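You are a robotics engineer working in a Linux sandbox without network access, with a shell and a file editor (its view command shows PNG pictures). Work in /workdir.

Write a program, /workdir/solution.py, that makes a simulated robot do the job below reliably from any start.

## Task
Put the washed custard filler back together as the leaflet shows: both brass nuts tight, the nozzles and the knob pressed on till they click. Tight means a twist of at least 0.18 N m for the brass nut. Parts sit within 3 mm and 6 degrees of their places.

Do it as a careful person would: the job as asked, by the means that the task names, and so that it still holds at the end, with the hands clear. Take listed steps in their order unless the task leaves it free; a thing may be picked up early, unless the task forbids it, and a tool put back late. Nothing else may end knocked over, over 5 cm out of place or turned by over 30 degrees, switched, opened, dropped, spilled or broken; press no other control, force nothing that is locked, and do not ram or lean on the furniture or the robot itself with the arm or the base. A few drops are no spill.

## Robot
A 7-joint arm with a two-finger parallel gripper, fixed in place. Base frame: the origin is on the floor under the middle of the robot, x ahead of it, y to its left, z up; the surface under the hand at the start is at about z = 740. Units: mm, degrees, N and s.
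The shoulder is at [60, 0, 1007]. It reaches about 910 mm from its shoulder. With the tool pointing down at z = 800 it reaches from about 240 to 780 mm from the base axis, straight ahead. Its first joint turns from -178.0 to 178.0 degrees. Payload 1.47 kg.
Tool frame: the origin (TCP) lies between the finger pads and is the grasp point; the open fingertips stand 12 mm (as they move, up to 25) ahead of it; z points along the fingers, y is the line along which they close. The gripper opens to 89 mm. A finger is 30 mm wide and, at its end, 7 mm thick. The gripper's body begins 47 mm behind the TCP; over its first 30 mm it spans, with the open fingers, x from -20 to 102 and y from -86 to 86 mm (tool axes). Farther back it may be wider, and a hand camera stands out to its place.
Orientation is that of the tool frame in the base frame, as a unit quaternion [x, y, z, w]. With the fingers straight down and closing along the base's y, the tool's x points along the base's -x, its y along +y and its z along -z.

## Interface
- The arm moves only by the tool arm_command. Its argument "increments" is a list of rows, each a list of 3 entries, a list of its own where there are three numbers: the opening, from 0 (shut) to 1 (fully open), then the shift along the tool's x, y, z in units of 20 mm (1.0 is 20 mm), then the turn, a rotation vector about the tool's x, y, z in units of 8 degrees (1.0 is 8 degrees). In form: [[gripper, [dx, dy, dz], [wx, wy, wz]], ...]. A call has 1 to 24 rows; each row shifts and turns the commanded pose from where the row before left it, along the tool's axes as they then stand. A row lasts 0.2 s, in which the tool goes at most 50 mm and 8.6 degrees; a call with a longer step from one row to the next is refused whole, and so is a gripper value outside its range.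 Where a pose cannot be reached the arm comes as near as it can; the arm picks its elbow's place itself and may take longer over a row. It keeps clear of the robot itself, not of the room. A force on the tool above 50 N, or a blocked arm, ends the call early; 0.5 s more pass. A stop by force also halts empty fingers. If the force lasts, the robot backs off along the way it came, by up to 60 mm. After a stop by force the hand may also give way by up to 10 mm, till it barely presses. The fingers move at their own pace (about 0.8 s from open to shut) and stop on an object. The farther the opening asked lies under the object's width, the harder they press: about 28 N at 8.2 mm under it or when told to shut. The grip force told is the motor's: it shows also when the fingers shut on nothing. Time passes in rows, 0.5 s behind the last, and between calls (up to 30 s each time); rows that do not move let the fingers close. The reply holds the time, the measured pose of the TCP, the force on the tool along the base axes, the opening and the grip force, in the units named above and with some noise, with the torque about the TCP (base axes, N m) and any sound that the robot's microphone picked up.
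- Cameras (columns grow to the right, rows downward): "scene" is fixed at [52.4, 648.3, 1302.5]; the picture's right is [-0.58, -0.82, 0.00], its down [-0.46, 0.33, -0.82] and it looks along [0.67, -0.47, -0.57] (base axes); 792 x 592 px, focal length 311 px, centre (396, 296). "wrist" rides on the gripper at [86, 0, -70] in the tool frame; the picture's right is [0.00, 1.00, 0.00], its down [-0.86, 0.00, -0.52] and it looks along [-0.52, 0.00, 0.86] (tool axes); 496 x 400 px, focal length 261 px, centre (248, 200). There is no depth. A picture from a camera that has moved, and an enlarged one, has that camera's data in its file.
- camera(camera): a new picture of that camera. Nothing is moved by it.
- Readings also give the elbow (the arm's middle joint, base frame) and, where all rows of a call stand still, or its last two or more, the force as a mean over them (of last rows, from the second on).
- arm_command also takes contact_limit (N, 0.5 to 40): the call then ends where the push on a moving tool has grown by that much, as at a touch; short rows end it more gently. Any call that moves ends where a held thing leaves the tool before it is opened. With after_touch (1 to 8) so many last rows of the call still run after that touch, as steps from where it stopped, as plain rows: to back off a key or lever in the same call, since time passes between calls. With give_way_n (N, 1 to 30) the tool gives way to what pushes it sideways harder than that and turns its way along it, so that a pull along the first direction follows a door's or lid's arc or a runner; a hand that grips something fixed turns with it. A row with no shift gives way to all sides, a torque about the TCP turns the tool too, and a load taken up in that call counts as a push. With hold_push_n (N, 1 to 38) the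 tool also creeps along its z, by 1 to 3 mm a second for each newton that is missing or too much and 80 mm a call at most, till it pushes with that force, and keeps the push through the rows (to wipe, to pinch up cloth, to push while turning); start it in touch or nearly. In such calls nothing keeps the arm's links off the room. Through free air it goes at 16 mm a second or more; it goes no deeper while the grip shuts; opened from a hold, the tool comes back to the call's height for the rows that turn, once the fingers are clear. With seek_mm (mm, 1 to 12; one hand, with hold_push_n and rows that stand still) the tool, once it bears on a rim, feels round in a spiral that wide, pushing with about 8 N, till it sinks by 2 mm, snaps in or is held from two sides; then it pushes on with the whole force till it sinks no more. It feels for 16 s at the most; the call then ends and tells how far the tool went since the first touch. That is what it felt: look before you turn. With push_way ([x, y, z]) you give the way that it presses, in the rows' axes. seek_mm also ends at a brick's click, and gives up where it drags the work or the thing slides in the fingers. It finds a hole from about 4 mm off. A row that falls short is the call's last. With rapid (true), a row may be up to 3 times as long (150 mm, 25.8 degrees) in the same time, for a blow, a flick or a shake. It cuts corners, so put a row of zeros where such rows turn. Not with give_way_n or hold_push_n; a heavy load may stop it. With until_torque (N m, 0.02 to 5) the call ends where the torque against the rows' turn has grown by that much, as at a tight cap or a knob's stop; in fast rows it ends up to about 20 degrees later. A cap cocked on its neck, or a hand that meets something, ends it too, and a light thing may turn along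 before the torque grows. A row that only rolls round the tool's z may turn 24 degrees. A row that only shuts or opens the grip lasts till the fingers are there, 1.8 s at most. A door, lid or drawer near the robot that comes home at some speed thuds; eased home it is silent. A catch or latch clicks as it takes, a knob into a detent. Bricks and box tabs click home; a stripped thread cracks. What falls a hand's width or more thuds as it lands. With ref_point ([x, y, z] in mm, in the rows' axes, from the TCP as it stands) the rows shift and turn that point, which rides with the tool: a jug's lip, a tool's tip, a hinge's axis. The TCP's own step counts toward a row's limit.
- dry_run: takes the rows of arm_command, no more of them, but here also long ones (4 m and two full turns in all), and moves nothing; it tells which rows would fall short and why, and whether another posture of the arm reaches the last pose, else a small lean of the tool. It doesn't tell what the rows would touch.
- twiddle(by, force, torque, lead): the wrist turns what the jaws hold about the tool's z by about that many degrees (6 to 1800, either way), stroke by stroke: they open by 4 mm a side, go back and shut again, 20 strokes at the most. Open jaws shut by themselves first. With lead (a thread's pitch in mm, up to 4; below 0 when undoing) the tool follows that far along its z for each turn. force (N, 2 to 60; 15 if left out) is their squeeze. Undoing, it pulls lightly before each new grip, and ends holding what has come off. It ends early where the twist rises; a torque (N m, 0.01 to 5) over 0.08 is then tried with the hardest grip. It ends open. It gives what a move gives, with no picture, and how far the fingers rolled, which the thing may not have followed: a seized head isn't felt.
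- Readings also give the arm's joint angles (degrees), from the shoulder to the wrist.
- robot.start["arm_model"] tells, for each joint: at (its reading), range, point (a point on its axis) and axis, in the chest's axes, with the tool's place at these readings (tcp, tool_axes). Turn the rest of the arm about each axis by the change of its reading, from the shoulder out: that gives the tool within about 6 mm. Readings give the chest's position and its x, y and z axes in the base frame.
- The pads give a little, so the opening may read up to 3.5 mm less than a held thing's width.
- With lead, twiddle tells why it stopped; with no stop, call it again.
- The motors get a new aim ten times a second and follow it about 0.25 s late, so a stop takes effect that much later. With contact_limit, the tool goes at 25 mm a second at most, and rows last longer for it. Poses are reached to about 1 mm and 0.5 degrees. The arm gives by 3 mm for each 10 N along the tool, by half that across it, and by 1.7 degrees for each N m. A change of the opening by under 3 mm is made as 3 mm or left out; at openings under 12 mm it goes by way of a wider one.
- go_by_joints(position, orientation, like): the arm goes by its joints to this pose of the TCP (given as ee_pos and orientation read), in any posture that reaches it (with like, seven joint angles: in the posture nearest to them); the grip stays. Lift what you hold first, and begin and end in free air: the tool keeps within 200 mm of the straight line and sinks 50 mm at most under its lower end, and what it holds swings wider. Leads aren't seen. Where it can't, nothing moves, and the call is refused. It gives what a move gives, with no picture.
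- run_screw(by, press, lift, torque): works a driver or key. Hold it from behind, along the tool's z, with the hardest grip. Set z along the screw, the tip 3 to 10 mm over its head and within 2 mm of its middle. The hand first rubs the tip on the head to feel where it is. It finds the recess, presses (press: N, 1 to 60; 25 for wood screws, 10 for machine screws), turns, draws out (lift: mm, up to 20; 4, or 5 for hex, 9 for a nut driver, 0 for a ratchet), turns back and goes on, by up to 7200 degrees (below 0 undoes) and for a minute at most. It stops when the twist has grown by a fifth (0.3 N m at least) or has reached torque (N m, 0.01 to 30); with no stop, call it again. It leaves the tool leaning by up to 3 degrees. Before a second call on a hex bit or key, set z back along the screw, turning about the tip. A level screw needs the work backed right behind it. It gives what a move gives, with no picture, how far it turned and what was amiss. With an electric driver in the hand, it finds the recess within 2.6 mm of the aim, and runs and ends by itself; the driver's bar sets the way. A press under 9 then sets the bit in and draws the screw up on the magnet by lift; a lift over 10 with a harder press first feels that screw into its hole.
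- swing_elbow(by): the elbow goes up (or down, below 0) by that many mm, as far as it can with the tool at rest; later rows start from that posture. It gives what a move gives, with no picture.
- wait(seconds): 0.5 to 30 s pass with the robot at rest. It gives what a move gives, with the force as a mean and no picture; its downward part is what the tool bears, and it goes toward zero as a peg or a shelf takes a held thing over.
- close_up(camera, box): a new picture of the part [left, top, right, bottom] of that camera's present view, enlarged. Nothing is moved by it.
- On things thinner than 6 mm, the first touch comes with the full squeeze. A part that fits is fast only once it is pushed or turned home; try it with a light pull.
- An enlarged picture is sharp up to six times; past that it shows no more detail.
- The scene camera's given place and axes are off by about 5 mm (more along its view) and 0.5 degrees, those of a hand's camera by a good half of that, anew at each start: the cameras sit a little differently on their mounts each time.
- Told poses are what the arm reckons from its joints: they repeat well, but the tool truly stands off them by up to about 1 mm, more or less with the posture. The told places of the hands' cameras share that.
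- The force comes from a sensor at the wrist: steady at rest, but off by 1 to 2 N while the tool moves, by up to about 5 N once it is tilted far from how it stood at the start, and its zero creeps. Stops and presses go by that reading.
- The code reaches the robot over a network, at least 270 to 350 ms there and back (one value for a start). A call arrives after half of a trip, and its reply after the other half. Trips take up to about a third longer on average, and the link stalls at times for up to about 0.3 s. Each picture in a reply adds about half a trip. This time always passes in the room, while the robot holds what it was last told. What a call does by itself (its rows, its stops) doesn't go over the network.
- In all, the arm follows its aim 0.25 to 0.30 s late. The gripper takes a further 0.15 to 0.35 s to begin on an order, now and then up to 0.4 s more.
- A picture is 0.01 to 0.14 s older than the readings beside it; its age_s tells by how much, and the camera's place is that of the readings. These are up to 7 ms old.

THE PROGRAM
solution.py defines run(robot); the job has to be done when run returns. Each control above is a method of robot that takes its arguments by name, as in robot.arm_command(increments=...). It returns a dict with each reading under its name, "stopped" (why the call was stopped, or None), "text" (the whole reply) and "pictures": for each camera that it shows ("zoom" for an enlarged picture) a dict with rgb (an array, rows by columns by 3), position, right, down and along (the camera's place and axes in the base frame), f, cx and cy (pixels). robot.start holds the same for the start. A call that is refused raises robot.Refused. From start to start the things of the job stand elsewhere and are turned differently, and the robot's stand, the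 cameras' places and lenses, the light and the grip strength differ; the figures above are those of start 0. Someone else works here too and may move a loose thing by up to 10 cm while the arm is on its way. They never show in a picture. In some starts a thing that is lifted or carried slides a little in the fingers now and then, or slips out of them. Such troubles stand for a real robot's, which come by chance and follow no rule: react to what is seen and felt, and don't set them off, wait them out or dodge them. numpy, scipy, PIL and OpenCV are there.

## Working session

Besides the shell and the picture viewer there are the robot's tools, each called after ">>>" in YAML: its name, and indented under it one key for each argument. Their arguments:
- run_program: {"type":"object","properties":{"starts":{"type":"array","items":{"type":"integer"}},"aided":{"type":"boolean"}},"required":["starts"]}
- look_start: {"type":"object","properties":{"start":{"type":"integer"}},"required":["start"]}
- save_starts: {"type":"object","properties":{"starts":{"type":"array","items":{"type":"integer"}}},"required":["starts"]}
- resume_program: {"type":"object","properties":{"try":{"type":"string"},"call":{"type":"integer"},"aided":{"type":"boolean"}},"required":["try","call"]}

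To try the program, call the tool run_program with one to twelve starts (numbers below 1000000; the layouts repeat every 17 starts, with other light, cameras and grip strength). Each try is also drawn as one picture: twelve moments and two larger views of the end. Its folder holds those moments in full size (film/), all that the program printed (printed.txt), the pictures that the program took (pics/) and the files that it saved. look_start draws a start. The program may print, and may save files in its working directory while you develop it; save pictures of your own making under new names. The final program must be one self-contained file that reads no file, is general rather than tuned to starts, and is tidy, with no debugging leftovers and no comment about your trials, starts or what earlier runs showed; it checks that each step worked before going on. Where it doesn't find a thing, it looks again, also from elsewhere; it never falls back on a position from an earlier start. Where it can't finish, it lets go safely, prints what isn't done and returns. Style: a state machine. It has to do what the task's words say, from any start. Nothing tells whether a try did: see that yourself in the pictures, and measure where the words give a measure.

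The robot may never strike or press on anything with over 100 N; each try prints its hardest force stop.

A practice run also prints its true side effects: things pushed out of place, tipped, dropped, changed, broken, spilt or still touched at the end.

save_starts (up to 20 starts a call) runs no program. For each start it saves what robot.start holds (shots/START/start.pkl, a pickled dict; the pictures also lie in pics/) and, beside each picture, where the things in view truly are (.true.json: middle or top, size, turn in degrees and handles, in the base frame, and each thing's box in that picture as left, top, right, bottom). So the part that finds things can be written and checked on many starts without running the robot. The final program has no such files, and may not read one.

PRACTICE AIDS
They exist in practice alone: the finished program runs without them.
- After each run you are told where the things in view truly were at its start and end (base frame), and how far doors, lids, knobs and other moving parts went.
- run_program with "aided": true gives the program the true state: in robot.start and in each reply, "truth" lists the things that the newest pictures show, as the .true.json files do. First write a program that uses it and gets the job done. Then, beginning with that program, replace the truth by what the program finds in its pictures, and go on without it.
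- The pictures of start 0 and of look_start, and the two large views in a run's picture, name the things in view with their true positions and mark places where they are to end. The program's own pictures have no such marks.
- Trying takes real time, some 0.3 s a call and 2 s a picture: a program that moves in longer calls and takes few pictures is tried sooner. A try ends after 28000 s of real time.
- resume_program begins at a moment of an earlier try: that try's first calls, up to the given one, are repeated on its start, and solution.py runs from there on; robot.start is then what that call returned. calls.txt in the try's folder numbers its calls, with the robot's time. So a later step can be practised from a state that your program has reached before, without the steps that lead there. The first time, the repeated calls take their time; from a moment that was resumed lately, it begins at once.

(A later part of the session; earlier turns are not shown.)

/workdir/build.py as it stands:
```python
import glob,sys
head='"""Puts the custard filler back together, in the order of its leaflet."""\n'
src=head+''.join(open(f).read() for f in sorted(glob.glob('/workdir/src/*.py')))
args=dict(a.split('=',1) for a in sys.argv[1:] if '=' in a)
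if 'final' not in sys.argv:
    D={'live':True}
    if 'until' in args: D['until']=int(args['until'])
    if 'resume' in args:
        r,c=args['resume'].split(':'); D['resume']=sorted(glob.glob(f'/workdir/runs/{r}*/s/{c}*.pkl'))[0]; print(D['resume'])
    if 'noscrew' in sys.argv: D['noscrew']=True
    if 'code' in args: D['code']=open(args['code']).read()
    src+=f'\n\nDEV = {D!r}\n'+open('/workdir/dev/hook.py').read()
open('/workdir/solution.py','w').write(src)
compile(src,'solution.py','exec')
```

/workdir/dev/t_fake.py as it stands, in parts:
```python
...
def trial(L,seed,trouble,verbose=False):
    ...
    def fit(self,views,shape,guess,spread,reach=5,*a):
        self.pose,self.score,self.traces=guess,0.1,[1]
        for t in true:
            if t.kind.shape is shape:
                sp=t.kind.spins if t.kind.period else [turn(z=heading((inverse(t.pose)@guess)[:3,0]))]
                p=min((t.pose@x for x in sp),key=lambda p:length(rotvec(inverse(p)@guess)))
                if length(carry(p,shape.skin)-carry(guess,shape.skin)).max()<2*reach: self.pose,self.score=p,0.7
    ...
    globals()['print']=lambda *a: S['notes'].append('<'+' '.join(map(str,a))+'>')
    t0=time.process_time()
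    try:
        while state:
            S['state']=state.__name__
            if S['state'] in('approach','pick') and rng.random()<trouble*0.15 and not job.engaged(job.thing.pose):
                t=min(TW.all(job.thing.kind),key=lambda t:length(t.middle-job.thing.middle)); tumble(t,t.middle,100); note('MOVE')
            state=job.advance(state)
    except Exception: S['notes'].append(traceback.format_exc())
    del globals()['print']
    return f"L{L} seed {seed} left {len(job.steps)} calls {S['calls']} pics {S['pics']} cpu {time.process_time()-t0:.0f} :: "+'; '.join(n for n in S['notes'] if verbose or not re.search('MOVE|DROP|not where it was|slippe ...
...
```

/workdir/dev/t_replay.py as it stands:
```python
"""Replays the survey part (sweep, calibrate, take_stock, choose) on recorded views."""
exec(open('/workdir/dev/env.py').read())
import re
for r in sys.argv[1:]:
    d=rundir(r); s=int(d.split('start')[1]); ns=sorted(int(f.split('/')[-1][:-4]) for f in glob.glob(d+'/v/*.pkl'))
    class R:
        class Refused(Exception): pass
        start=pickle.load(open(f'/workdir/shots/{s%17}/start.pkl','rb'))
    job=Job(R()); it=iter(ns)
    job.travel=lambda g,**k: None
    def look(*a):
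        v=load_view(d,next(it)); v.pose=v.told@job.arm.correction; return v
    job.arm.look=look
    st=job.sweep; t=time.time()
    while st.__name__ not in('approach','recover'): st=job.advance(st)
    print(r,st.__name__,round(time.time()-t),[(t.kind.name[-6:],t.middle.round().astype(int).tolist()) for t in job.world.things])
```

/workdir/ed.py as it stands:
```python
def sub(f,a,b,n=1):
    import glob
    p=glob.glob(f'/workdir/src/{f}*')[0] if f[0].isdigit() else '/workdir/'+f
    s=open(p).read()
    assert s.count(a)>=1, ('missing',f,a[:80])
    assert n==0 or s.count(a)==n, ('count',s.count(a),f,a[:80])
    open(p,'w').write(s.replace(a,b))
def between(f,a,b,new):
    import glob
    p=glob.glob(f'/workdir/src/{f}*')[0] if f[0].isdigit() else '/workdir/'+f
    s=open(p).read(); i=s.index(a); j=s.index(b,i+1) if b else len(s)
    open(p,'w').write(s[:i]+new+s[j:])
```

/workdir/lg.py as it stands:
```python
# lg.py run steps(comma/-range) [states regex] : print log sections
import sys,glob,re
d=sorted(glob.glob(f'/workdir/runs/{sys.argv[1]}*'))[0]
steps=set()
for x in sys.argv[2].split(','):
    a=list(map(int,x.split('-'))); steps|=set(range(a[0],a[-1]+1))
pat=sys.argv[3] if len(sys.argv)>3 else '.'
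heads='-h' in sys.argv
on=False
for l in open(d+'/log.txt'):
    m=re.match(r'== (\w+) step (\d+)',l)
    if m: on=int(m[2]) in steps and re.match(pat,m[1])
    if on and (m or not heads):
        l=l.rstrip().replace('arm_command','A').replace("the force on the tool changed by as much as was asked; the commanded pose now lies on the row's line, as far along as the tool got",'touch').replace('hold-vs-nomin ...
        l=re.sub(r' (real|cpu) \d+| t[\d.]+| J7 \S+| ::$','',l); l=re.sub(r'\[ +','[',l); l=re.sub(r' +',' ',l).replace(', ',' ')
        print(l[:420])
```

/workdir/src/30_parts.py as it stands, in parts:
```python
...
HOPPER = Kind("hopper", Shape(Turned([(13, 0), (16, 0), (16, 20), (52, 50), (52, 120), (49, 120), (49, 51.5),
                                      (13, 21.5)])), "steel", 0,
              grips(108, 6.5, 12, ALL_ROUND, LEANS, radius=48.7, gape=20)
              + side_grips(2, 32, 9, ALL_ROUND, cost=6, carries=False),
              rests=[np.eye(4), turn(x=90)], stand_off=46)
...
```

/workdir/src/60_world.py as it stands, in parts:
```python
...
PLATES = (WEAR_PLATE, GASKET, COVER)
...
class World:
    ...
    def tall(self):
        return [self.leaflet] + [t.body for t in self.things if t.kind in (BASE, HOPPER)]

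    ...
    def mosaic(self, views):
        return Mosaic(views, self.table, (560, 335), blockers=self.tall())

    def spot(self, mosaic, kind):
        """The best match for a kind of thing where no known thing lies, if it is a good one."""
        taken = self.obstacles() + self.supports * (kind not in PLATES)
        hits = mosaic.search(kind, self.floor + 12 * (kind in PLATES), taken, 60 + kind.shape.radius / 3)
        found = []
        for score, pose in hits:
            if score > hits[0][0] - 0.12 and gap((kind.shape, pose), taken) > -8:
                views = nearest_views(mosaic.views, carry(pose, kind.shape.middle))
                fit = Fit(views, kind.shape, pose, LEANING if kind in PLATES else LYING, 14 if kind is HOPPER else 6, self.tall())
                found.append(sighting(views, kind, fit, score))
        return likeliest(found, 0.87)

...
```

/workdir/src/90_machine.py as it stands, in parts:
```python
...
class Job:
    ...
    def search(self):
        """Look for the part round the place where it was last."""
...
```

```bash
cd /workdir && export OMP_NUM_THREADS=1 && time python3 dev/t_fake.py "[0,1,2,3,4,5,6,7,8,9,10,11,12,14,15,16]" "[0]" 0
```

```text
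L0 seed 0 left 15 calls 7 pics 5 cpu 2 :: Traceback (most recent call last):
  File "/workdir/dev/t_fake.py", line 92, in trial
    state=job.advance(state)
  File "/workdir/src/90_machine.py", line 35, in advance
    return state()
  File "/workdir/src/90_machine.py", line 308, in align
    if not self.see_host():
           ~~~~~~~~~~~~~^^
  File "/workdir/src/90_machine.py", line 174, in see_host
    in_view = sum(len(trace.edges) for trace in fit.traces) > 0.8 * host.kind.shape.radius
              ~~~^^^^^^^^^^^^^^^^^^^^^^^^^^^^^^^^^^^^^^^^^^
  File "/workdir/src/90_machine.py", line 174, in <genexpr>
    in_view = sum(len(trace.edges) for trace in fit.traces) > 0.8 * host.kind.shape.radius
                      ^^^^^^^^^^^
AttributeError: 'int' object has no attribute 'edges'

L1 seed 0 left 15 calls 7 pics 5 cpu 2 :: e knob/approach:roll 183; Traceback (most recent call last):
  File "/workdir/dev/t_fake.py", line 92, in trial
    state=job.advance(state)
  File "/workdir/src/90_machine.py", line 35, in advance
    return state()
  File "/workdir/src/90_machine.py", line 308, in align
    if not self.see_host():
           ~~~~~~~~~~~~~^^
  File "/workdir/src/90_machine.py", line 174, in see_host
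    in_view = sum(len(trace.edges) for trace in fit.traces) > 0.8 * host.kind.shape.radius
              ~~~^^^^^^^^^^^^^^^^^^^^^^^^^^^^^^^^^^^^^^^^^^
  File "/workdir/src/90_machine.py", line 174, in <genexpr>
    in_view = sum(len(trace.edges) for trace in fit.traces) > 0.8 * host.kind.shape.radius
                      ^^^^^^^^^^^
AttributeError: 'int' object has no attribute 'edges'

L2 seed 0 left 15 calls 7 pics 5 cpu 4 :: Traceback (most recent call last):
  File "/workdir/dev/t_fake.py", line 92, in trial
    state=job.advance(state)
  File "/workdir/src/90_machine.py", line 35, in advance
    return state()
  File "/workdir/src/90_machine.py", line 308, in align
    if not self.see_host():
           ~~~~~~~~~~~~~^^
  File "/workdir/src/90_machine.py", line 174, in see_host
    in_view = sum(len(trace.edges) for trace in fit.traces) > 0.8 * host.kind.shape.radius
              ~~~^^^^^^^^^^^^^^^^^^^^^^^^^^^^^^^^^^^^^^^^^^
  File "/workdir/src/90_machine.py", line 174, in <genexpr>
    in_view = sum(len(trace.edges) for trace in fit.traces) > 0.8 * host.kind.shape.radius
                      ^^^^^^^^^^^
AttributeError: 'int' object has no attribute 'edges'

L3 seed 0 left 15 calls 7 pics 5 cpu 2 :: e knob/approach:roll 181; Traceback (most recent call last):
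  File "/workdir/dev/t_fake.py", line 92, in trial
    state=job.advance(state)
  File "/workdir/src/90_machine.py", line 35, in advance
    return state()
  File "/workdir/src/90_machine.py", line 308, in align
    if not self.see_host():
           ~~~~~~~~~~~~~^^
  File "/workdir/src/90_machine.py", line 174, in see_host
    in_view = sum(len(trace.edges) for trace in fit.traces) > 0.8 * host.kind.shape.radius
              ~~~^^^^^^^^^^^^^^^^^^^^^^^^^^^^^^^^^^^^^^^^^^
  File "/workdir/src/90_machine.py", line 174, in <genexpr>
    in_view = sum(len(trace.edges) for trace in fit.traces) > 0.8 * host.kind.shape.radius
                      ^^^^^^^^^^^
AttributeError: 'int' object has no attribute 'edges'

L4 seed 0 left 15 calls 7 pics 5 cpu 2 :: Traceback (most recent call last):
  File "/workdir/dev/t_fake.py", line 92, in trial
    state=job.advance(state)
  File "/workdir/src/90_machine.py", line 35, in advance
    return state()
  File "/workdir/src/90_machine.py", line 308, in align
    if not self.see_host():
           ~~~~~~~~~~~~~^^
  File "/workdir/src/90_machine.py", line 174, in see_host
    in_view = sum(len(trace.edges) for trace in fit.traces) > 0.8 * host.kind.shape.radius
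              ~~~^^^^^^^^^^^^^^^^^^^^^^^^^^^^^^^^^^^^^^^^^^
  File "/workdir/src/90_machine.py", line 174, in <genexpr>
    in_view = sum(len(trace.edges) for trace in fit.traces) > 0.8 * host.kind.shape.radius
                      ^^^^^^^^^^^
AttributeError: 'int' object has no attribute 'edges'

L5 seed 0 left 15 calls 7 pics 5 cpu 1 :: Traceback (most recent call last):
  File "/workdir/dev/t_fake.py", line 92, in trial
    state=job.advance(state)
  File "/workdir/src/90_machine.py", line 35, in advance
    return state()
  File "/workdir/src/90_machine.py", line 308, in align
    if not self.see_host():
           ~~~~~~~~~~~~~^^
  File "/workdir/src/90_machine.py", line 174, in see_host
    in_view = sum(len(trace.edges) for trace in fit.traces) > 0.8 * host.kind.shape.radius
              ~~~^^^^^^^^^^^^^^^^^^^^^^^^^^^^^^^^^^^^^^^^^^
  File "/workdir/src/90_machine.py", line 174, in <genexpr>
    in_view = sum(len(trace.edges) for trace in fit.traces) > 0.8 * host.kind.shape.radius
                      ^^^^^^^^^^^
AttributeError: 'int' object has no attribute 'edges'

L6 seed 0 left 15 calls 7 pics 5 cpu 2 :: Traceback (most recent call last):
  File "/workdir/dev/t_fake.py", line 92, in trial
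    state=job.advance(state)
  File "/workdir/src/90_machine.py", line 35, in advance
    return state()
  File "/workdir/src/90_machine.py", line 308, in align
    if not self.see_host():
           ~~~~~~~~~~~~~^^
  File "/workdir/src/90_machine.py", line 174, in see_host
    in_view = sum(len(trace.edges) for trace in fit.traces) > 0.8 * host.kind.shape.radius
              ~~~^^^^^^^^^^^^^^^^^^^^^^^^^^^^^^^^^^^^^^^^^^
  File "/workdir/src/90_machine.py", line 174, in <genexpr>
    in_view = sum(len(trace.edges) for trace in fit.traces) > 0.8 * host.kind.shape.radius
                      ^^^^^^^^^^^
AttributeError: 'int' object has no attribute 'edges'

L7 seed 0 left 15 calls 7 pics 5 cpu 2 :: Traceback (most recent call last):
  File "/workdir/dev/t_fake.py", line 92, in trial
    state=job.advance(state)
  File "/workdir/src/90_machine.py", line 35, in advance
    return state()
  File "/workdir/src/90_machine.py", line 308, in align
    if not self.see_host():
           ~~~~~~~~~~~~~^^
  File "/workdir/src/90_machine.py", line 174, in see_host
    in_view = sum(len(trace.edges) for trace in fit.traces) > 0.8 * host.kind.shape.radius
              ~~~^^^^^^^^^^^^^^^^^^^^^^^^^^^^^^^^^^^^^^^^^^
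  File "/workdir/src/90_machine.py", line 174, in <genexpr>
    in_view = sum(len(trace.edges) for trace in fit.traces) > 0.8 * host.kind.shape.radius
                      ^^^^^^^^^^^
AttributeError: 'int' object has no attribute 'edges'

L8 seed 0 left 15 calls 7 pics 5 cpu 2 :: Traceback (most recent call last):
  File "/workdir/dev/t_fake.py", line 92, in trial
    state=job.advance(state)
  File "/workdir/src/90_machine.py", line 35, in advance
    return state()
  File "/workdir/src/90_machine.py", line 308, in align
    if not self.see_host():
           ~~~~~~~~~~~~~^^
  File "/workdir/src/90_machine.py", line 174, in see_host
    in_view = sum(len(trace.edges) for trace in fit.traces) > 0.8 * host.kind.shape.radius
              ~~~^^^^^^^^^^^^^^^^^^^^^^^^^^^^^^^^^^^^^^^^^^
  File "/workdir/src/90_machine.py", line 174, in <genexpr>
    in_view = sum(len(trace.edges) for trace in fit.traces) > 0.8 * host.kind.shape.radius
                      ^^^^^^^^^^^
AttributeError: 'int' object has no attribute 'edges'

L9 seed 0 left 15 calls 7 pics 5 cpu 2 :: Traceback (most recent call last):
  File "/workdir/dev/t_fake.py", line 92, in trial
    state=job.advance(state)
  File "/workdir/src/90_machine.py", line 35, in advance
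    return state()
  File "/workdir/src/90_machine.py", line 308, in align
    if not self.see_host():
           ~~~~~~~~~~~~~^^
  File "/workdir/src/90_machine.py", line 174, in see_host
    in_view = sum(len(trace.edges) for trace in fit.traces) > 0.8 * host.kind.shape.radius
              ~~~^^^^^^^^^^^^^^^^^^^^^^^^^^^^^^^^^^^^^^^^^^
  File "/workdir/src/90_machine.py", line 174, in <genexpr>
    in_view = sum(len(trace.edges) for trace in fit.traces) > 0.8 * host.kind.shape.radius
                      ^^^^^^^^^^^
AttributeError: 'int' object has no attribute 'edges'

L10 seed 0 left 15 calls 7 pics 5 cpu 2 :: Traceback (most recent call last):
  File "/workdir/dev/t_fake.py", line 92, in trial
    state=job.advance(state)
  File "/workdir/src/90_machine.py", line 35, in advance
    return state()
  File "/workdir/src/90_machine.py", line 308, in align
    if not self.see_host():
           ~~~~~~~~~~~~~^^
  File "/workdir/src/90_machine.py", line 174, in see_host
    in_view = sum(len(trace.edges) for trace in fit.traces) > 0.8 * host.kind.shape.radius
              ~~~^^^^^^^^^^^^^^^^^^^^^^^^^^^^^^^^^^^^^^^^^^
  File "/workdir/src/90_machine.py", line 174, in <genexpr>
    in_view = sum(len(trace.edges) for trace in fit.traces) > 0.8 * host.kind.shape.radius
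                      ^^^^^^^^^^^
AttributeError: 'int' object has no attribute 'edges'

L11 seed 0 left 15 calls 6 pics 5 cpu 2 :: Traceback (most recent call last):
  File "/workdir/dev/t_fake.py", line 92, in trial
    state=job.advance(state)
  File "/workdir/src/90_machine.py", line 35, in advance
    return state()
  File "/workdir/src/90_machine.py", line 308, in align
    if not self.see_host():
           ~~~~~~~~~~~~~^^
  File "/workdir/src/90_machine.py", line 174, in see_host
    in_view = sum(len(trace.edges) for trace in fit.traces) > 0.8 * host.kind.shape.radius
              ~~~^^^^^^^^^^^^^^^^^^^^^^^^^^^^^^^^^^^^^^^^^^
  File "/workdir/src/90_machine.py", line 174, in <genexpr>
    in_view = sum(len(trace.edges) for trace in fit.traces) > 0.8 * host.kind.shape.radius
                      ^^^^^^^^^^^
AttributeError: 'int' object has no attribute 'edges'

L12 seed 0 left 15 calls 7 pics 5 cpu 2 :: Traceback (most recent call last):
  File "/workdir/dev/t_fake.py", line 92, in trial
    state=job.advance(state)
  File "/workdir/src/90_machine.py", line 35, in advance
    return state()
  File "/workdir/src/90_machine.py", line 308, in align
    if not self.see_host():
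           ~~~~~~~~~~~~~^^
  File "/workdir/src/90_machine.py", line 174, in see_host
    in_view = sum(len(trace.edges) for trace in fit.traces) > 0.8 * host.kind.shape.radius
              ~~~^^^^^^^^^^^^^^^^^^^^^^^^^^^^^^^^^^^^^^^^^^
  File "/workdir/src/90_machine.py", line 174, in <genexpr>
    in_view = sum(len(trace.edges) for trace in fit.traces) > 0.8 * host.kind.shape.radius
                      ^^^^^^^^^^^
AttributeError: 'int' object has no attribute 'edges'

L14 seed 0 left 15 calls 7 pics 5 cpu 2 :: Traceback (most recent call last):
  File "/workdir/dev/t_fake.py", line 92, in trial
    state=job.advance(state)
  File "/workdir/src/90_machine.py", line 35, in advance
    return state()
  File "/workdir/src/90_machine.py", line 308, in align
    if not self.see_host():
           ~~~~~~~~~~~~~^^
  File "/workdir/src/90_machine.py", line 174, in see_host
    in_view = sum(len(trace.edges) for trace in fit.traces) > 0.8 * host.kind.shape.radius
              ~~~^^^^^^^^^^^^^^^^^^^^^^^^^^^^^^^^^^^^^^^^^^
  File "/workdir/src/90_machine.py", line 174, in <genexpr>
    in_view = sum(len(trace.edges) for trace in fit.traces) > 0.8 * host.kind.shape.radius
                      ^^^^^^^^^^^
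AttributeError: 'int' object has no attribute 'edges'

L15 seed 0 left 15 calls 6 pics 5 cpu 2 :: Traceback (most recent call last):
  File "/workdir/dev/t_fake.py", line 92, in trial
    state=job.advance(state)
  File "/workdir/src/90_machine.py", line 35, in advance
    return state()
  File "/workdir/src/90_machine.py", line 308, in align
    if not self.see_host():
           ~~~~~~~~~~~~~^^
  File "/workdir/src/90_machine.py", line 174, in see_host
    in_view = sum(len(trace.edges) for trace in fit.traces) > 0.8 * host.kind.shape.radius
              ~~~^^^^^^^^^^^^^^^^^^^^^^^^^^^^^^^^^^^^^^^^^^
  File "/workdir/src/90_machine.py", line 174, in <genexpr>
    in_view = sum(len(trace.edges) for trace in fit.traces) > 0.8 * host.kind.shape.radius
                      ^^^^^^^^^^^
AttributeError: 'int' object has no attribute 'edges'

L16 seed 0 left 15 calls 7 pics 5 cpu 2 :: Traceback (most recent call last):
  File "/workdir/dev/t_fake.py", line 92, in trial
    state=job.advance(state)
  File "/workdir/src/90_machine.py", line 35, in advance
    return state()
  File "/workdir/src/90_machine.py", line 308, in align
    if not self.see_host():
           ~~~~~~~~~~~~~^^
  File "/workdir/src/90_machine.py", line 174, in see_host
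    in_view = sum(len(trace.edges) for trace in fit.traces) > 0.8 * host.kind.shape.radius
              ~~~^^^^^^^^^^^^^^^^^^^^^^^^^^^^^^^^^^^^^^^^^^
  File "/workdir/src/90_machine.py", line 174, in <genexpr>
    in_view = sum(len(trace.edges) for trace in fit.traces) > 0.8 * host.kind.shape.radius
                      ^^^^^^^^^^^
AttributeError: 'int' object has no attribute 'edges'

real	0m17.031s
user	0m32.442s
sys	0m0.147s
```

```bash
cd /workdir && export OMP_NUM_THREADS=1 && cat > /tmp/e.py <<'E'
from ed import *
sub('dev/t_fake.py','guess,0.1,[1]',"guess,0.1,[type('T',(),dict(edges=[0]*200))]")
sub('dev/t_fake.py',"S['notes'].append(traceback.format_exc())","S['notes'].append(traceback.format_exc()[-260:].replace('\\n',' ').replace('^','').replace('~','').replace('  ',''))")
sub('60','''        hits = mosaic.search(kind, self.floor + 12 * (kind in PLATES), taken, 60 + kind.shape.radius / 3)
''','''        border, reach = (86, 14) if kind is HOPPER else (45, 6)
        hits = mosaic.search(kind, self.floor + 12 * (kind in PLATES), taken, border)
''')
sub('60','14 if kind is HOPPER else 6, self.tall())','reach, self.tall())')
E
PYTHONPATH=. python3 /tmp/e.py; python3 dev/t_replay.py 016_start29 | cut -c1-300;  time python3 dev/t_fake.py "[0,1,2,3,4,5,6,7,8,9,10,11,12,14,15,16]" "[0]" 0 | cut -c1-330
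```

```text
016_start29 approach 42 [('r base', [355, 378, 809]), ('ousing', [235, 546, 752]), ('gasket', [17, 614, 754]), (' plate', [626, 113, 770]), (' plate', [-52, 555, 758]), ('er lid', [505, -1, 757]), (' cover', [29, 743, 758]), ('p tray', [469, 129, 750]), ('e knob', [457, 229, 749]), ('hopper', [564, 
L0 seed 0 left 0 calls 173 pics 95 cpu 23 :: p tray/rub_in:bump -2
L1 seed 0 left 0 calls 176 pics 95 cpu 28 :: e knob/approach:roll 183; p tray/rub_in:bump -1
L2 seed 0 left 0 calls 181 pics 95 cpu 25 :: p tray/rub_in:bump -2
L3 seed 0 left 0 calls 178 pics 95 cpu 21 :: e knob/approach:roll 181; p tray/rub_in:bump -1
L4 seed 0 left 0 calls 181 pics 95 cpu 23 :: p tray/rub_in:bump -2
L5 seed 0 left 0 calls 177 pics 95 cpu 20 :: p tray/rub_in:bump -2
L6 seed 0 left 0 calls 187 pics 95 cpu 36 :: p tray/rub_in:bump -1
L7 seed 0 left 0 calls 186 pics 95 cpu 28 :: p tray/rub_in:bump -1
L8 seed 0 left 0 calls 196 pics 98 cpu 29 :: p tray/rub_in:bump -2
L9 seed 0 left 0 calls 179 pics 95 cpu 23 :: p tray/rub_in:bump -1
L10 seed 0 left 0 calls 181 pics 95 cpu 23 :: p tray/rub_in:bump -2
L11 seed 0 left 0 calls 176 pics 95 cpu 22 :: p tray/rub_in:bump -1
L12 seed 0 left 0 calls 175 pics 95 cpu 20 :: p tray/rub_in:bump -2
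L14 seed 0 left 0 calls 176 pics 95 cpu 20 :: p tray/rub_in:bump -2
L15 seed 0 left 0 calls 177 pics 95 cpu 22 :: p tray/rub_in:bump -1
L16 seed 0 left 0 calls 186 pics 98 cpu 29 :: p tray/rub_in:bump -2
real	3m21.233s
user	6m31.488s
sys	0m0.185s
```

```bash
cd /workdir && python3 build.py
```

```text
(no output)
```

>>> run_program:
  starts: [59,43,33,46]

```text
start 59: the program ran to its end; ended at 1169 s after 463 calls; force stops 0; side effects: none; picture: runs/023_start59/film.png
truly, at the start (base frame, mm): custard filler base middle [409.0, 350.0, 809.0], turned 141.0 degrees; wear plate middle [49.0, 527.0, 756.0], turned -39.0 degrees; pump gasket middle [105.0, 597.0, 755.0], turned -39.0 degrees; pump cover middle [162.0, 667.0, 765.0], turned -39.0 degrees; pump housing middle [293.0, 528.0, 752.0], turned -59.0 degrees; lobe rotor middle [248.0, 391.0, 751.0], turned 110.0 degrees; lobe rotor middle [174.0, 477.0, 751.0], turned -17.0 degrees; hopper middle [745.0, 339.0, 791.0], turned 114.0 degrees; follower plate middle [770.0, 164.0, 769.0], turned 13.0 degrees; hopper lid middle [584.0, 22.0, 757.0], turned 133.0 degrees; drip tray middle [502.0, 101.0, 750.0], turned 55.0 degrees; brass nut middle [340.0, 203.0, 747.0], turned -45.0 degrees; filling nozzle middle [419.0, 170.0, 747.0], turned -32.0 degrees; brass nut middle [228.0, 309.0, 747.0], turned -63.0 degrees; filling nozzle middle [473.0, 159.0, 747.0], turned -45.0 degrees; dose knob middle [574.0, 440.0, 749.0], turned 66.0 degrees
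truly, at the end (base frame, mm): custard filler base middle [409.0, 350.0, 809.0], turned 141.0 degrees; wear plate middle [407.0, 346.0, 823.0], turned 141.0 degrees; pump gasket middle [407.0, 347.0, 852.0], turned 141.0 degrees; pump cover middle [407.0, 347.0, 866.0], turned -39.0 degrees; pump housing middle [411.0, 352.0, 838.0], turned 141.0 degrees; hopper middle [407.0, 347.0, 922.0], turned 31.0 degrees; hopper lid middle [408.0, 347.0, 992.0], turned -175.0 degrees; drip tray middle [450.0, 402.0, 761.0], turned -39.0 degrees; brass nut middle [451.0, 310.0, 869.0], turned -52.0 degrees; filling nozzle middle [424.0, 416.0, 837.0], turned 141.0 degrees; brass nut middle [361.0, 383.0, 869.0], turned -139.0 degrees; filling nozzle middle [471.0, 378.0, 839.0], turned 141.0 degrees; dose knob middle [321.0, 328.0, 830.0], turned 74.0 degrees; hopper stand middle [601.0, 276.0, 749.0], turned 153.0 degrees
brass nut, pick: it is not where it was
brass nut, screw: it did not come tight
hopper, lift: it does not sit in the fingers as it should
hopper, recover: it does not sit in the fingers as it should
hopper, recover: it does not sit in the fingers as it should
hopper, align: it has shifted
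The custard filler is assembled.
left 0 t 1168.6 real 2817 cpu 175

start 43: the program ran to its end; ended at 1028 s after 371 calls; force stops 0; side effects: none; picture: runs/023_start43/film.png
truly, at the start (base frame, mm): custard filler base middle [458.0, 340.0, 809.0], turned -48.0 degrees; wear plate middle [82.0, 494.0, 756.0], turned -45.0 degrees; pump gasket middle [145.0, 558.0, 755.0], turned -45.0 degrees; pump cover middle [209.0, 621.0, 765.0], turned -45.0 degrees; pump housing middle [333.0, 483.0, 752.0], turned -41.0 degrees; lobe rotor middle [392.0, 534.0, 751.0], turned -45.0 degrees; lobe rotor middle [302.0, 373.0, 751.0], turned -113.0 degrees; hopper middle [666.0, 105.0, 792.0], turned 10.0 degrees; follower plate middle [771.0, 109.0, 769.0], turned 32.0 degrees; hopper lid middle [647.0, -24.0, 757.0], turned -140.0 degrees; drip tray middle [555.0, 52.0, 750.0], turned 43.0 degrees; brass nut middle [225.0, 320.0, 747.0], turned -162.0 degrees; filling nozzle middle [467.0, 138.0, 747.0], turned -43.0 degrees; brass nut middle [309.0, 285.0, 747.0], turned -106.0 degrees; filling nozzle middle [508.0, 100.0, 747.0], turned -53.0 degrees; dose knob middle [325.0, 219.0, 749.0], turned 18.0 degrees
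truly, at the end (base frame, mm): custard filler base middle [458.0, 340.0, 809.0], turned -48.0 degrees; wear plate middle [461.0, 343.0, 823.0], turned 133.0 degrees; pump gasket middle [462.0, 343.0, 852.0], turned 132.0 degrees; pump cover middle [462.0, 344.0, 866.0], turned -47.0 degrees; pump housing middle [457.0, 339.0, 838.0], turned -48.0 degrees; hopper middle [462.0, 344.0, 922.0], turned 42.0 degrees; hopper lid middle [462.0, 344.0, 992.0], turned -99.0 degrees; drip tray middle [409.0, 294.0, 761.0], turned 133.0 degrees; brass nut middle [422.0, 386.0, 869.0], turned 176.0 degrees; filling nozzle middle [434.0, 277.0, 838.0], turned -48.0 degrees; brass nut middle [500.0, 300.0, 869.0], turned 176.0 degrees; filling nozzle middle [394.0, 321.0, 839.0], turned -47.0 degrees; dose knob middle [549.0, 348.0, 830.0], turned 19.0 degrees; hopper stand middle [647.0, 261.0, 749.0], turned 123.0 degrees
The custard filler is assembled.
left 0 t 1027.9 real 2418 cpu 70

start 33: the program ran to its end; ended at 1047 s after 422 calls; force stops 0; side effects: none; picture: runs/023_start33/film.png
truly, at the start (base frame, mm): custard filler base middle [337.0, 387.0, 809.0], turned -43.0 degrees; wear plate middle [-30.0, 547.0, 756.0], turned -44.0 degrees; pump gasket middle [33.0, 612.0, 755.0], turned -44.0 degrees; pump cover middle [95.0, 676.0, 765.0], turned -44.0 degrees; pump housing middle [229.0, 555.0, 752.0], turned -33.0 degrees; lobe rotor middle [184.0, 426.0, 751.0], turned 157.0 degrees; lobe rotor middle [106.0, 455.0, 751.0], turned 54.0 degrees; hopper middle [556.0, 411.0, 791.0], turned -22.0 degrees; follower plate middle [569.0, 177.0, 769.0], turned -132.0 degrees; hopper lid middle [536.0, 15.0, 757.0], turned 135.0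 degrees; drip tray middle [437.0, 83.0, 750.0], turned 46.0 degrees; brass nut middle [164.0, 349.0, 747.0], turned 35.0 degrees; filling nozzle middle [333.0, 195.0, 747.0], turned -65.0 degrees; brass nut middle [423.0, 229.0, 747.0], turned -29.0 degrees; filling nozzle middle [393.0, 134.0, 747.0], turned -64.0 degrees; dose knob middle [655.0, 270.0, 749.0], turned -82.0 degrees
truly, at the end (base frame, mm): custard filler base middle [337.0, 387.0, 809.0], turned -43.0 degrees; wear plate middle [340.0, 390.0, 823.0], turned -43.0 degrees; pump gasket middle [340.0, 389.0, 852.0], turned -43.0 degrees; pump cover middle [341.0, 390.0, 866.0], turned -43.0 degrees; pump housing middle [335.0, 385.0, 838.0], turned -43.0 degrees; hopper middle [341.0, 390.0, 922.0], turned -144.0 degrees; hopper lid middle [341.0, 390.0, 992.0], turned -177.0 degrees; brass nut middle [298.0, 430.0, 869.0], turned 0.0 degrees; brass nut middle [382.0, 350.0, 869.0], turned -33.0 degrees; dose knob middle [427.0, 402.0, 830.0], turned -69.0 degrees; hopper stand middle [497.0, 271.0, 749.0], turned 142.0 degrees; leaflet middle [328.0, 711.0, 873.0], turned -44.0 degrees
wear plate, lift: it slipped out of the fingers
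wear plate, verify: it is not on its seat
pump gasket, insert: it does not go onto its seat
pump gasket, insert: it does not go onto its seat
pump gasket, insert: it does not go onto its seat
The custard filler is assembled.
left 0 t 1046.8 real 2687 cpu 93

start 46: the program ran to its end; ended at 1206 s after 415 calls; force stops 0; side effects: none; picture: runs/023_start46/film.png
truly, at the start (base frame, mm): custard filler base middle [354.0, 379.0, 809.0], turned -40.0 degrees; wear plate middle [-54.0, 555.0, 756.0], turned -50.0 degrees; pump gasket middle [15.0, 613.0, 755.0], turned -50.0 degrees; pump cover middle [27.0, 742.0, 760.0], turned -37.0 degrees; pump housing middle [234.0, 546.0, 752.0], turned -29.0 degrees; lobe rotor middle [78.0, 495.0, 751.0], turned -117.0 degrees; lobe rotor middle [177.0, 445.0, 751.0], turned 128.0 degrees; hopper middle [561.0, 307.0, 805.0], turned -41.0 degrees; follower plate middle [624.0, 114.0, 769.0], turned 12.0 degrees; hopper lid middle [503.0, -1.0, 757.0], turned 63.0 degrees; drip tray middle [467.0, 129.0, 750.0], turned 48.0 degrees; brass nut middle [210.0, 279.0, 747.0], turned -9.0 degrees; filling nozzle middle [341.0, 177.0, 747.0], turned -55.0 degrees; brass nut middle [130.0, 400.0, 747.0], turned 109.0 degrees; filling nozzle middle [372.0, 132.0, 747.0], turned -39.0 degrees; dose knob middle [456.0, 230.0, 749.0], turned 160.0 degrees
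truly, at the end (base frame, mm): custard filler base middle [354.0, 379.0, 809.0], turned -40.0 degrees; wear plate middle [357.0, 381.0, 823.0], turned -40.0 degrees; pump gasket middle [357.0, 382.0, 852.0], turned -40.0 degrees; pump cover middle [357.0, 382.0, 866.0], turned -40.0 degrees; pump housing middle [353.0, 377.0, 838.0], turned -40.0 degrees; hopper middle [357.0, 383.0, 922.0], turned -21.0 degrees; hopper lid middle [357.0, 382.0, 992.0], turned 111.0 degrees; drip tray middle [312.0, 326.0, 761.0], turned 140.0 degrees; brass nut middle [312.0, 419.0, 869.0], turned -26.0 degrees; filling nozzle middle [292.0, 351.0, 838.0], turned -39.0 degrees; brass nut middle [402.0, 345.0, 869.0], turned 34.0 degrees; filling nozzle middle [338.0, 313.0, 838.0], turned -39.0 degrees; dose knob middle [443.0, 399.0, 830.0], turned -137.0 degrees; hopper stand middle [560.0, 307.0, 749.0], turned 139.0 degrees
dose knob, calibrate: the filler's base is not to be seen
pump gasket, insert: it does not go onto its seat
pump gasket, insert: it does not go onto its seat
The custard filler is assembled.
left 0 t 1205.6 real 3113 cpu 81
```

```bash
cd /workdir && python3 lg.py 023_start59 8-9 '(screw|recover|search|choose|verify|insert)' | grep -v '^ fit' | cut -c1-330
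```

```text
== choose step 8 brass nut call 222
== recover step 8 brass nut call 227
 #228 A[1] p[227.1 308.3 792.4] F[-0.13 -0.59 0.41] T[0.11 -0.01 -0.01] w38.8 g0.0
 #229 A[3] p[227.0 308.3 792.4] F[-0.14 -0.6 0.43] T[0.1 -0.03 -0.01] w38.8 g0.1
 #230 A[4] p[226.5 306.8 872.0] F[-0.5 -0.5 -0.1] T[0.05 -0.07 -0.02] w38.8 g0.1
== search step 8 brass nut call 230
 #232 A[7] p[255.3 249.3 959.9] F[-0.5 -0.2 0.5] T[-0.01 -0.05 -0.05] w88.4 g0.0
 #235 A[4] p[163.1 299.4 960.0] F[-0.3 0.0 0.2] T[-0.02 -0.03 -0.03] w88.4 g0.0
== choose step 8 brass nut call 236
== insert step 8 brass nut call 250 H [-0.63 0.16 -0.01] [0.05 -1.14 0.37] to-seat [0.08 -0.35 20.84] [-0.11 -0.07 -0.22]
 #251 A[6] {cl: 6} p[448.4 308.2 899.0] F[-0.3 0.0 0.3] T[0.08 -0.02 -0.02] w25.2 g28.6 :: row 6: touch
== screw step 8 brass nut call 251 H [-0.63 0.16 -0.01] [0.05 -1.14 0.37] to-seat [-0.67 -0.24 7.14] [-0.11 -0.07 -0.22]
 #252 A[3] p[449.3 307.4 899.1] F[-0.47 -0.3 0.52] T[0.04 -0.03 -0.01] w39.6 g0.1
 #253 A[2] {cl: 8} p[452.9 309.1 896.5] F[-0.1 -1.0 0.0] T[0.13 -0.01 -0.01] w39.6 g0.0
 #254 twiddle[0] {'by': 1800 'force': 20 'torque': 0.3 'lead': 1.25} p[450.8 309.5 893.1] F[-0.3 -0.72 0.05] T[0.1 -0.05 -0.02] w38.4 g0.0 :: fingers rolled: 1090.0 | strokes: 7
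 #255 twiddle[0] {'by': 1800 'force': 20 'torque': 0.3 'lead': 1.25} p[451.7 309.8 889.8] F[-0.48 -0.72 0.39] T[0.11 -0.08 -0.01] w38.4 g0.1 :: fingers rolled: 900.0 | strokes: 6
 #256 twiddle[0] {'by': 1800 'force': 20 'torque': 0.3 'lead': 1.25} p[451.7 310.1 889.5] F[-0.6 -0.69 0.32] T[0.1 -0.07 -0.01] w38.8 g0.2 :: fingers rolled: 140.0 | strokes: 3 | stopped: it turns too hard or the strokes slip at about 0.27 N m
!! brass nut screw: it did not come tight
== recover step 8 brass nut call 256
 #257 A[1] p[451.7 310.1 889.5] F[-0.53 -0.72 0.31] T[0.11 -0.07 -0.02] w38.8 g0.0
 #258 A[3] p[451.7 310.1 889.5] F[-0.51 -0.72 0.3] T[0.1 -0.08 -0.01] w38.8 g0.0
 #259 A[4] p[452.0 310.0 969.7] F[-0.6 -0.6 -0.1] T[0.1 -0.07 -0.02] w38.8 g0.1
== search step 8 brass nut call 259
 #261 A[24] p[459.0 238.3 985.0] F[-0.9 -0.3 0.4] T[0.03 -0.08 -0.05] w88.8 g0.0
 #262 A[1] p[459.1 238.5 985.1] F[-0.9 -0.3 0.5] T[0.02 -0.07 -0.05] w88.8 g0.1
 #265 A[5] p[383.4 334.1 985.8] F[-0.6 -0.4 0.2] T[0.05 -0.06 -0.06] w88.8 g0.1
== choose step 8 brass nut call 266
== insert step 8 brass nut call 276 H [-1.49 -0.06 0.46] [0.07 -0.23 -0.09] to-seat [0.93 0.59 -0.16] [0.15 0.26 -0.04]
== screw step 8 brass nut call 276 H [-1.49 -0.06 0.46] [0.07 -0.23 -0.09] to-seat [0.93 0.59 -0.16] [0.15 0.26 -0.04]
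 #277 A[3] p[453.5 310.9 889.8] F[-0.79 -0.8 0.03] T[0.12 -0.05 -0.02] w39.6 g0.0
 #278 A[1] {cl: 8} p[452.7 309.7 889.9] F[-0.3 -0.6 0.3] T[0.1 -0.05 -0.02] w39.6 g0.1
 #279 twiddle[0] {'by': 1800 'force': 20 'torque': 0.3 'lead': 1.25} p[452.3 310.3 889.9] F[0.01 -0.56 0.23] T[0.1 0.01 -0.01] w38.4 g0.1 :: fingers rolled: 11.0 | strokes: 2 | stopped: the twist at the wrist rose to the torque asked for
== verify step 8 brass nut call 281
== choose step 9 brass nut call 282
== insert step 9 brass nut call 296 H [-0.72 -0.14 0.37] [0.07 0.77 -0.09] to-seat [0.34 -0.34 19.44] [0.19 -0.03 -0.01]
 #297 A[6] {cl: 6} p[364.0 388.3 905.8] F[-0.1 -1.1 0.0] T[0.19 -0.03 -0.03] w26.0 g28.3 :: row 4: touch
 #298 A[4] {cl: 6} p[363.3 387.8 898.9] F[-0.9 -0.9 0.8] T[0.17 -0.06 -0.01] w26.0 g27.9 :: row 4: touch
== screw step 9 brass nut call 298 H [-0.72 -0.14 0.37] [0.07 0.77 -0.09] to-seat [0.05 0.84 6.75] [0.27 0.04 -0.02]
 #299 A[3] p[364.6 388.1 899.1] F[-0.54 -0.94 0.52] T[0.14 -0.04 -0.01] w38.8 g0.2
 #300 A[2] {cl: 8} p[362.6 382.6 896.6] F[-0.2 -0.7 0.2] T[0.12 -0.03 -0.02] w38.8 g0.0
 #301 twiddle[0] {'by': 1800 'force': 20 'torque': 0.3 'lead': 1.25} p[360.8 383.0 892.5] F[-0.05 -0.85 -0.08] T[0.12 -0.03 -0.02] w38.8 g0.0 :: fingers rolled: 1050.0 | strokes: 7
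 #302 twiddle[0] {'by': 1800 'force': 20 'torque': 0.3 'lead': 1.25} p[361.2 382.4 888.3] F[0.04 -0.53 0.43] T[0.09 0.0 -0.02] w38.8 g0.0 :: fingers rolled: 900.0 | strokes: 6
 #303 twiddle[0] {'by': 1800 'force': 20 'torque': 0.3 'lead': 1.25} p[361.1 383.1 887.1] F[-0.2 -0.65 0.27] T[0.12 -0.01 -0.02] w39.6 g0.1 :: fingers rolled: 600.0 | strokes: 8
 #304 twiddle[0] {'by': 1800 'force': 20 'torque': 0.3 'lead': 1.25} p[361.1 383.5 887.0] F[0.08 -0.86 0.29] T[0.12 0.01 -0.02] w38.4 g0.0 :: fingers rolled: 1.0 | strokes: 2 | stopped: the twist at the wrist rose to the torque asked for
== verify step 9 brass nut call 306
```

```bash
cd /workdir && python3 lg.py 023_start46 6 '(lift|align|insert|release)' | sed 's/step 6 pump gasket call//' | cut -c1-230
```

```text
== lift  215 H [0.2 0. -0.71] [0. 0. 0.] to-seat [410.9 44. -96.42] [0.29 -0.23 -10.07]
 #216 A[4] p[15.3 612.8 811.3] F[0.3 0.1 -0.4] T[-0.02 0.04 0.02] w58.1 g23.8
 fit GASKET v[217] score 0.76 n415 at [15.29 613.02 794.4 ] moved [-0.01 -0.36 -0.05] [-0.22 -0.17 0. ]
 fit GASKET v[217] score 0.76 n415 at [15.29 613.02 794.39] moved [-0.01 -0.36 -0.06] [-0.23 -0.18 0. ]
== align  219 H [0.02 -0.23 -0.66] [0.01 -0.28 -0.01] to-seat [0.33 -0.64 46.17] [0.06 0.04 0.22]
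 fit GASKET v[220] score 0.75 n415 at [357.33 382.54 897.27] moved [-0.07 0.02 0.32] [0.16 0.11 0.04]
 fit GASKET v[220] score 0.75 n414 at [357.3 382.56 897.35] moved [-0.11 0.04 0.4 ] [0.2 0.13 0.05]
 fit BASE v[221] score 0.60 n469 at [354.26 378.41 807.7 ] moved [-0.1 0.03 0.02] [0.03 -0. 0.07]
 fit BASE v[221] score 0.61 n469 at [354.27 378.4 807.67] moved [-0.09 0.02 -0.01] [0.09 -0. 0.09]
 #222 A[3] {cl: 12} p[357.2 382.6 899.7] F[0.1 0.1 -0.1] T[0.0 0.01 0.02] w58.1 g23.6
== insert  222 H [0.03 -0.28 -0.97] [-0.04 -0.09 -0.05] to-seat [0.57 -0.72 32.46] [0.14 -0.09 0.2 ]
 #223 A[9] {cl: 6} p[357.3 382.6 895.2] F[0.3 -0.4 -0.2] T[-0.01 0.06 0.04] w58.1 g23.6 :: row 4: touch
 #224 A[8] {cl: 6} p[357.4 382.6 893.9] F[-0.1 -0.7 -0.2] T[0.0 0.01 0.05] w58.1 g23.3 :: row 3: touch
 #225 A[8] {cl: 6} p[357.3 382.6 893.6] F[-0.2 -0.8 0.8] T[-0.04 -0.01 -0.01] w58.1 g23.9 :: row 3: touch
 #226 A[6] {'hold_push_n': 9 'push_way': [-0.0 0.0 1.0] 'seek_mm': 2} p[357.4 381.7 870.4] F[-0.76 -0.64 4.93] T[-0.03 0.03 0.02] w58.1 g23.8 :: the tool went since the first touch: [0.1 -0.7 -7.3] | row 6: it sank and bears again
 #227 A[2] {cl: 6} p[357.4 381.6 870.3] F[-0.3 -0.1 0.7] T[-0.05 0.03 0.03] w58.1 g23.9 :: row 2: touch
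 #228 A[6] {'hold_push_n': 9 'push_way': [-0.0 0.0 1.0] 'seek_mm': 2} p[356.5 380.9 869.2] F[-0.05 -0.25 7.38] T[0.08 0.05 -0.73] w58.1 g24.0 :: the tool went since the first touch: [-1.1 -0.6 -1.2]
!! pump gasket insert: it does not go onto its seat
== align  230 H [0.03 -0.28 -0.97] [-0.04 -0.09 -0.05] to-seat [0.13 0.44 2.09] [-2.89 -0.47 0.92]
 fit GASKET v[231] score 0.82 n384 at [356.54 381.92 853.08] moved [-0.03 0.08 0.13] [-0.37 -0.1 -0.37]
 fit GASKET v[231] score 0.82 n386 at [356.54 381.93 853.1 ] moved [-0.04 0.09 0.15] [-0.43 -0.05 -0.37]
 fit BASE v[232] score 0.64 n541 at [354.24 378.68 807.72] moved [-0.02 0.26 0.02] [-0. 0.05 -0.02]
 fit BASE v[232] score 0.64 n541 at [354.25 378.68 807.72] moved [-0.01 0.26 0.02] [-0. 0.08 -0.01]
 #233 A[1] {cl: 12} p[356.5 381.1 870.5] F[1.5 1.7 3.2] T[0.07 -0.14 -0.1] w58.1 g24.0
== insert  233 H [0.21 -0.16 -1.1 ] [0.18 -0.43 0.3 ] to-seat [0.18 1.19 3.39] [0.01 -0.2 0.48]
 #234 A[2] {cl: 6} p[356.5 381.0 870.5] F[1.7 1.6 0.4] T[0.08 -0.11 -0.06] w58.1 g23.9 :: row 2: touch
 #235 A[6] {'hold_push_n': 9 'push_way': [-0.01 -0.0 1.0] 'seek_mm': 3} p[357.5 381.5 870.8] F[0.83 0.56 7.85] T[0.01 0.04 -0.1] w58.9 g23.7 :: the tool went since the first touch: [1.0 0.4 0.3] | row 6: it sank and bears again or
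!! pump gasket insert: it does not go onto its seat
== align  237 H [0.21 -0.16 -1.1 ] [0.18 -0.43 0.3 ] to-seat [-1.09 0.55 8.49] [0.63 -0.23 2.04]
 fit GASKET v[238] score 0.80 n380 at [357.18 381.83 859.1 ] moved [-0.48 0.37 -0.02] [-0.21 -0.37 -1.23]
 fit GASKET v[238] score 0.80 n380 at [357.19 381.82 859.09] moved [-0.48 0.36 -0.03] [-0.19 -0.4 -1.24]
 fit BASE v[239] score 0.64 n531 at [354.24 378.67 807.71] moved [-0.01 -0. -0.01] [-0.01 0.01 -0.03]
 fit BASE v[239] score 0.65 n530 at [354.23 378.67 807.72] moved [-0.01 -0. 0. ] [-0.02 0.01 -0.03]
 #240 A[1] {cl: 12} p[358.2 381.4 875.3] F[-0.9 -0.2 -0.6] T[-0.01 0.02 -0.04] w58.9 g23.4
== insert  240 H [0.94 -0.18 -1.07] [0.11 -0.84 1.53] to-seat [-0.33 -0.06 8.17] [0.19 0.18 0.25]
 #241 A[3] {cl: 6} p[358.1 381.4 871.6] F[-0.5 -0.5 0.9] T[-0.03 0.05 0.02] w58.9 g23.7 :: row 3: touch
 #242 A[2] {cl: 6} p[358.1 381.3 871.5] F[-0.3 -0.7 0.4] T[0.0 0.02 0.01] w58.9 g24.3 :: row 2: touch
 #243 A[6] {'hold_push_n': 9 'push_way': [-0.01 -0.0 1.0] 'seek_mm': 4} p[357.8 379.8 869.5] F[-1.24 -1.64 7.4] T[0.03 -0.03 -0.07] w58.9 g23.9 :: the tool went since the first touch: [-0.4 -1.9 -1.7] | row 6: it sank and bears ag
== release  243 H [0.94 -0.18 -1.07] [0.11 -0.84 1.53] to-seat [-0.82 0.74 2.4 ] [-2.11 -0.57 0.82]
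 #244 A[3] p[357.8 379.8 869.5] F[0.03 0.1 0.05] T[-0.03 0.02 0.02] w71.4 g0.1
 #245 A[4] p[358.0 378.2 949.3] F[0.2 0.3 -0.2] T[-0.04 0.04 0.01] w71.4 g0.0
```

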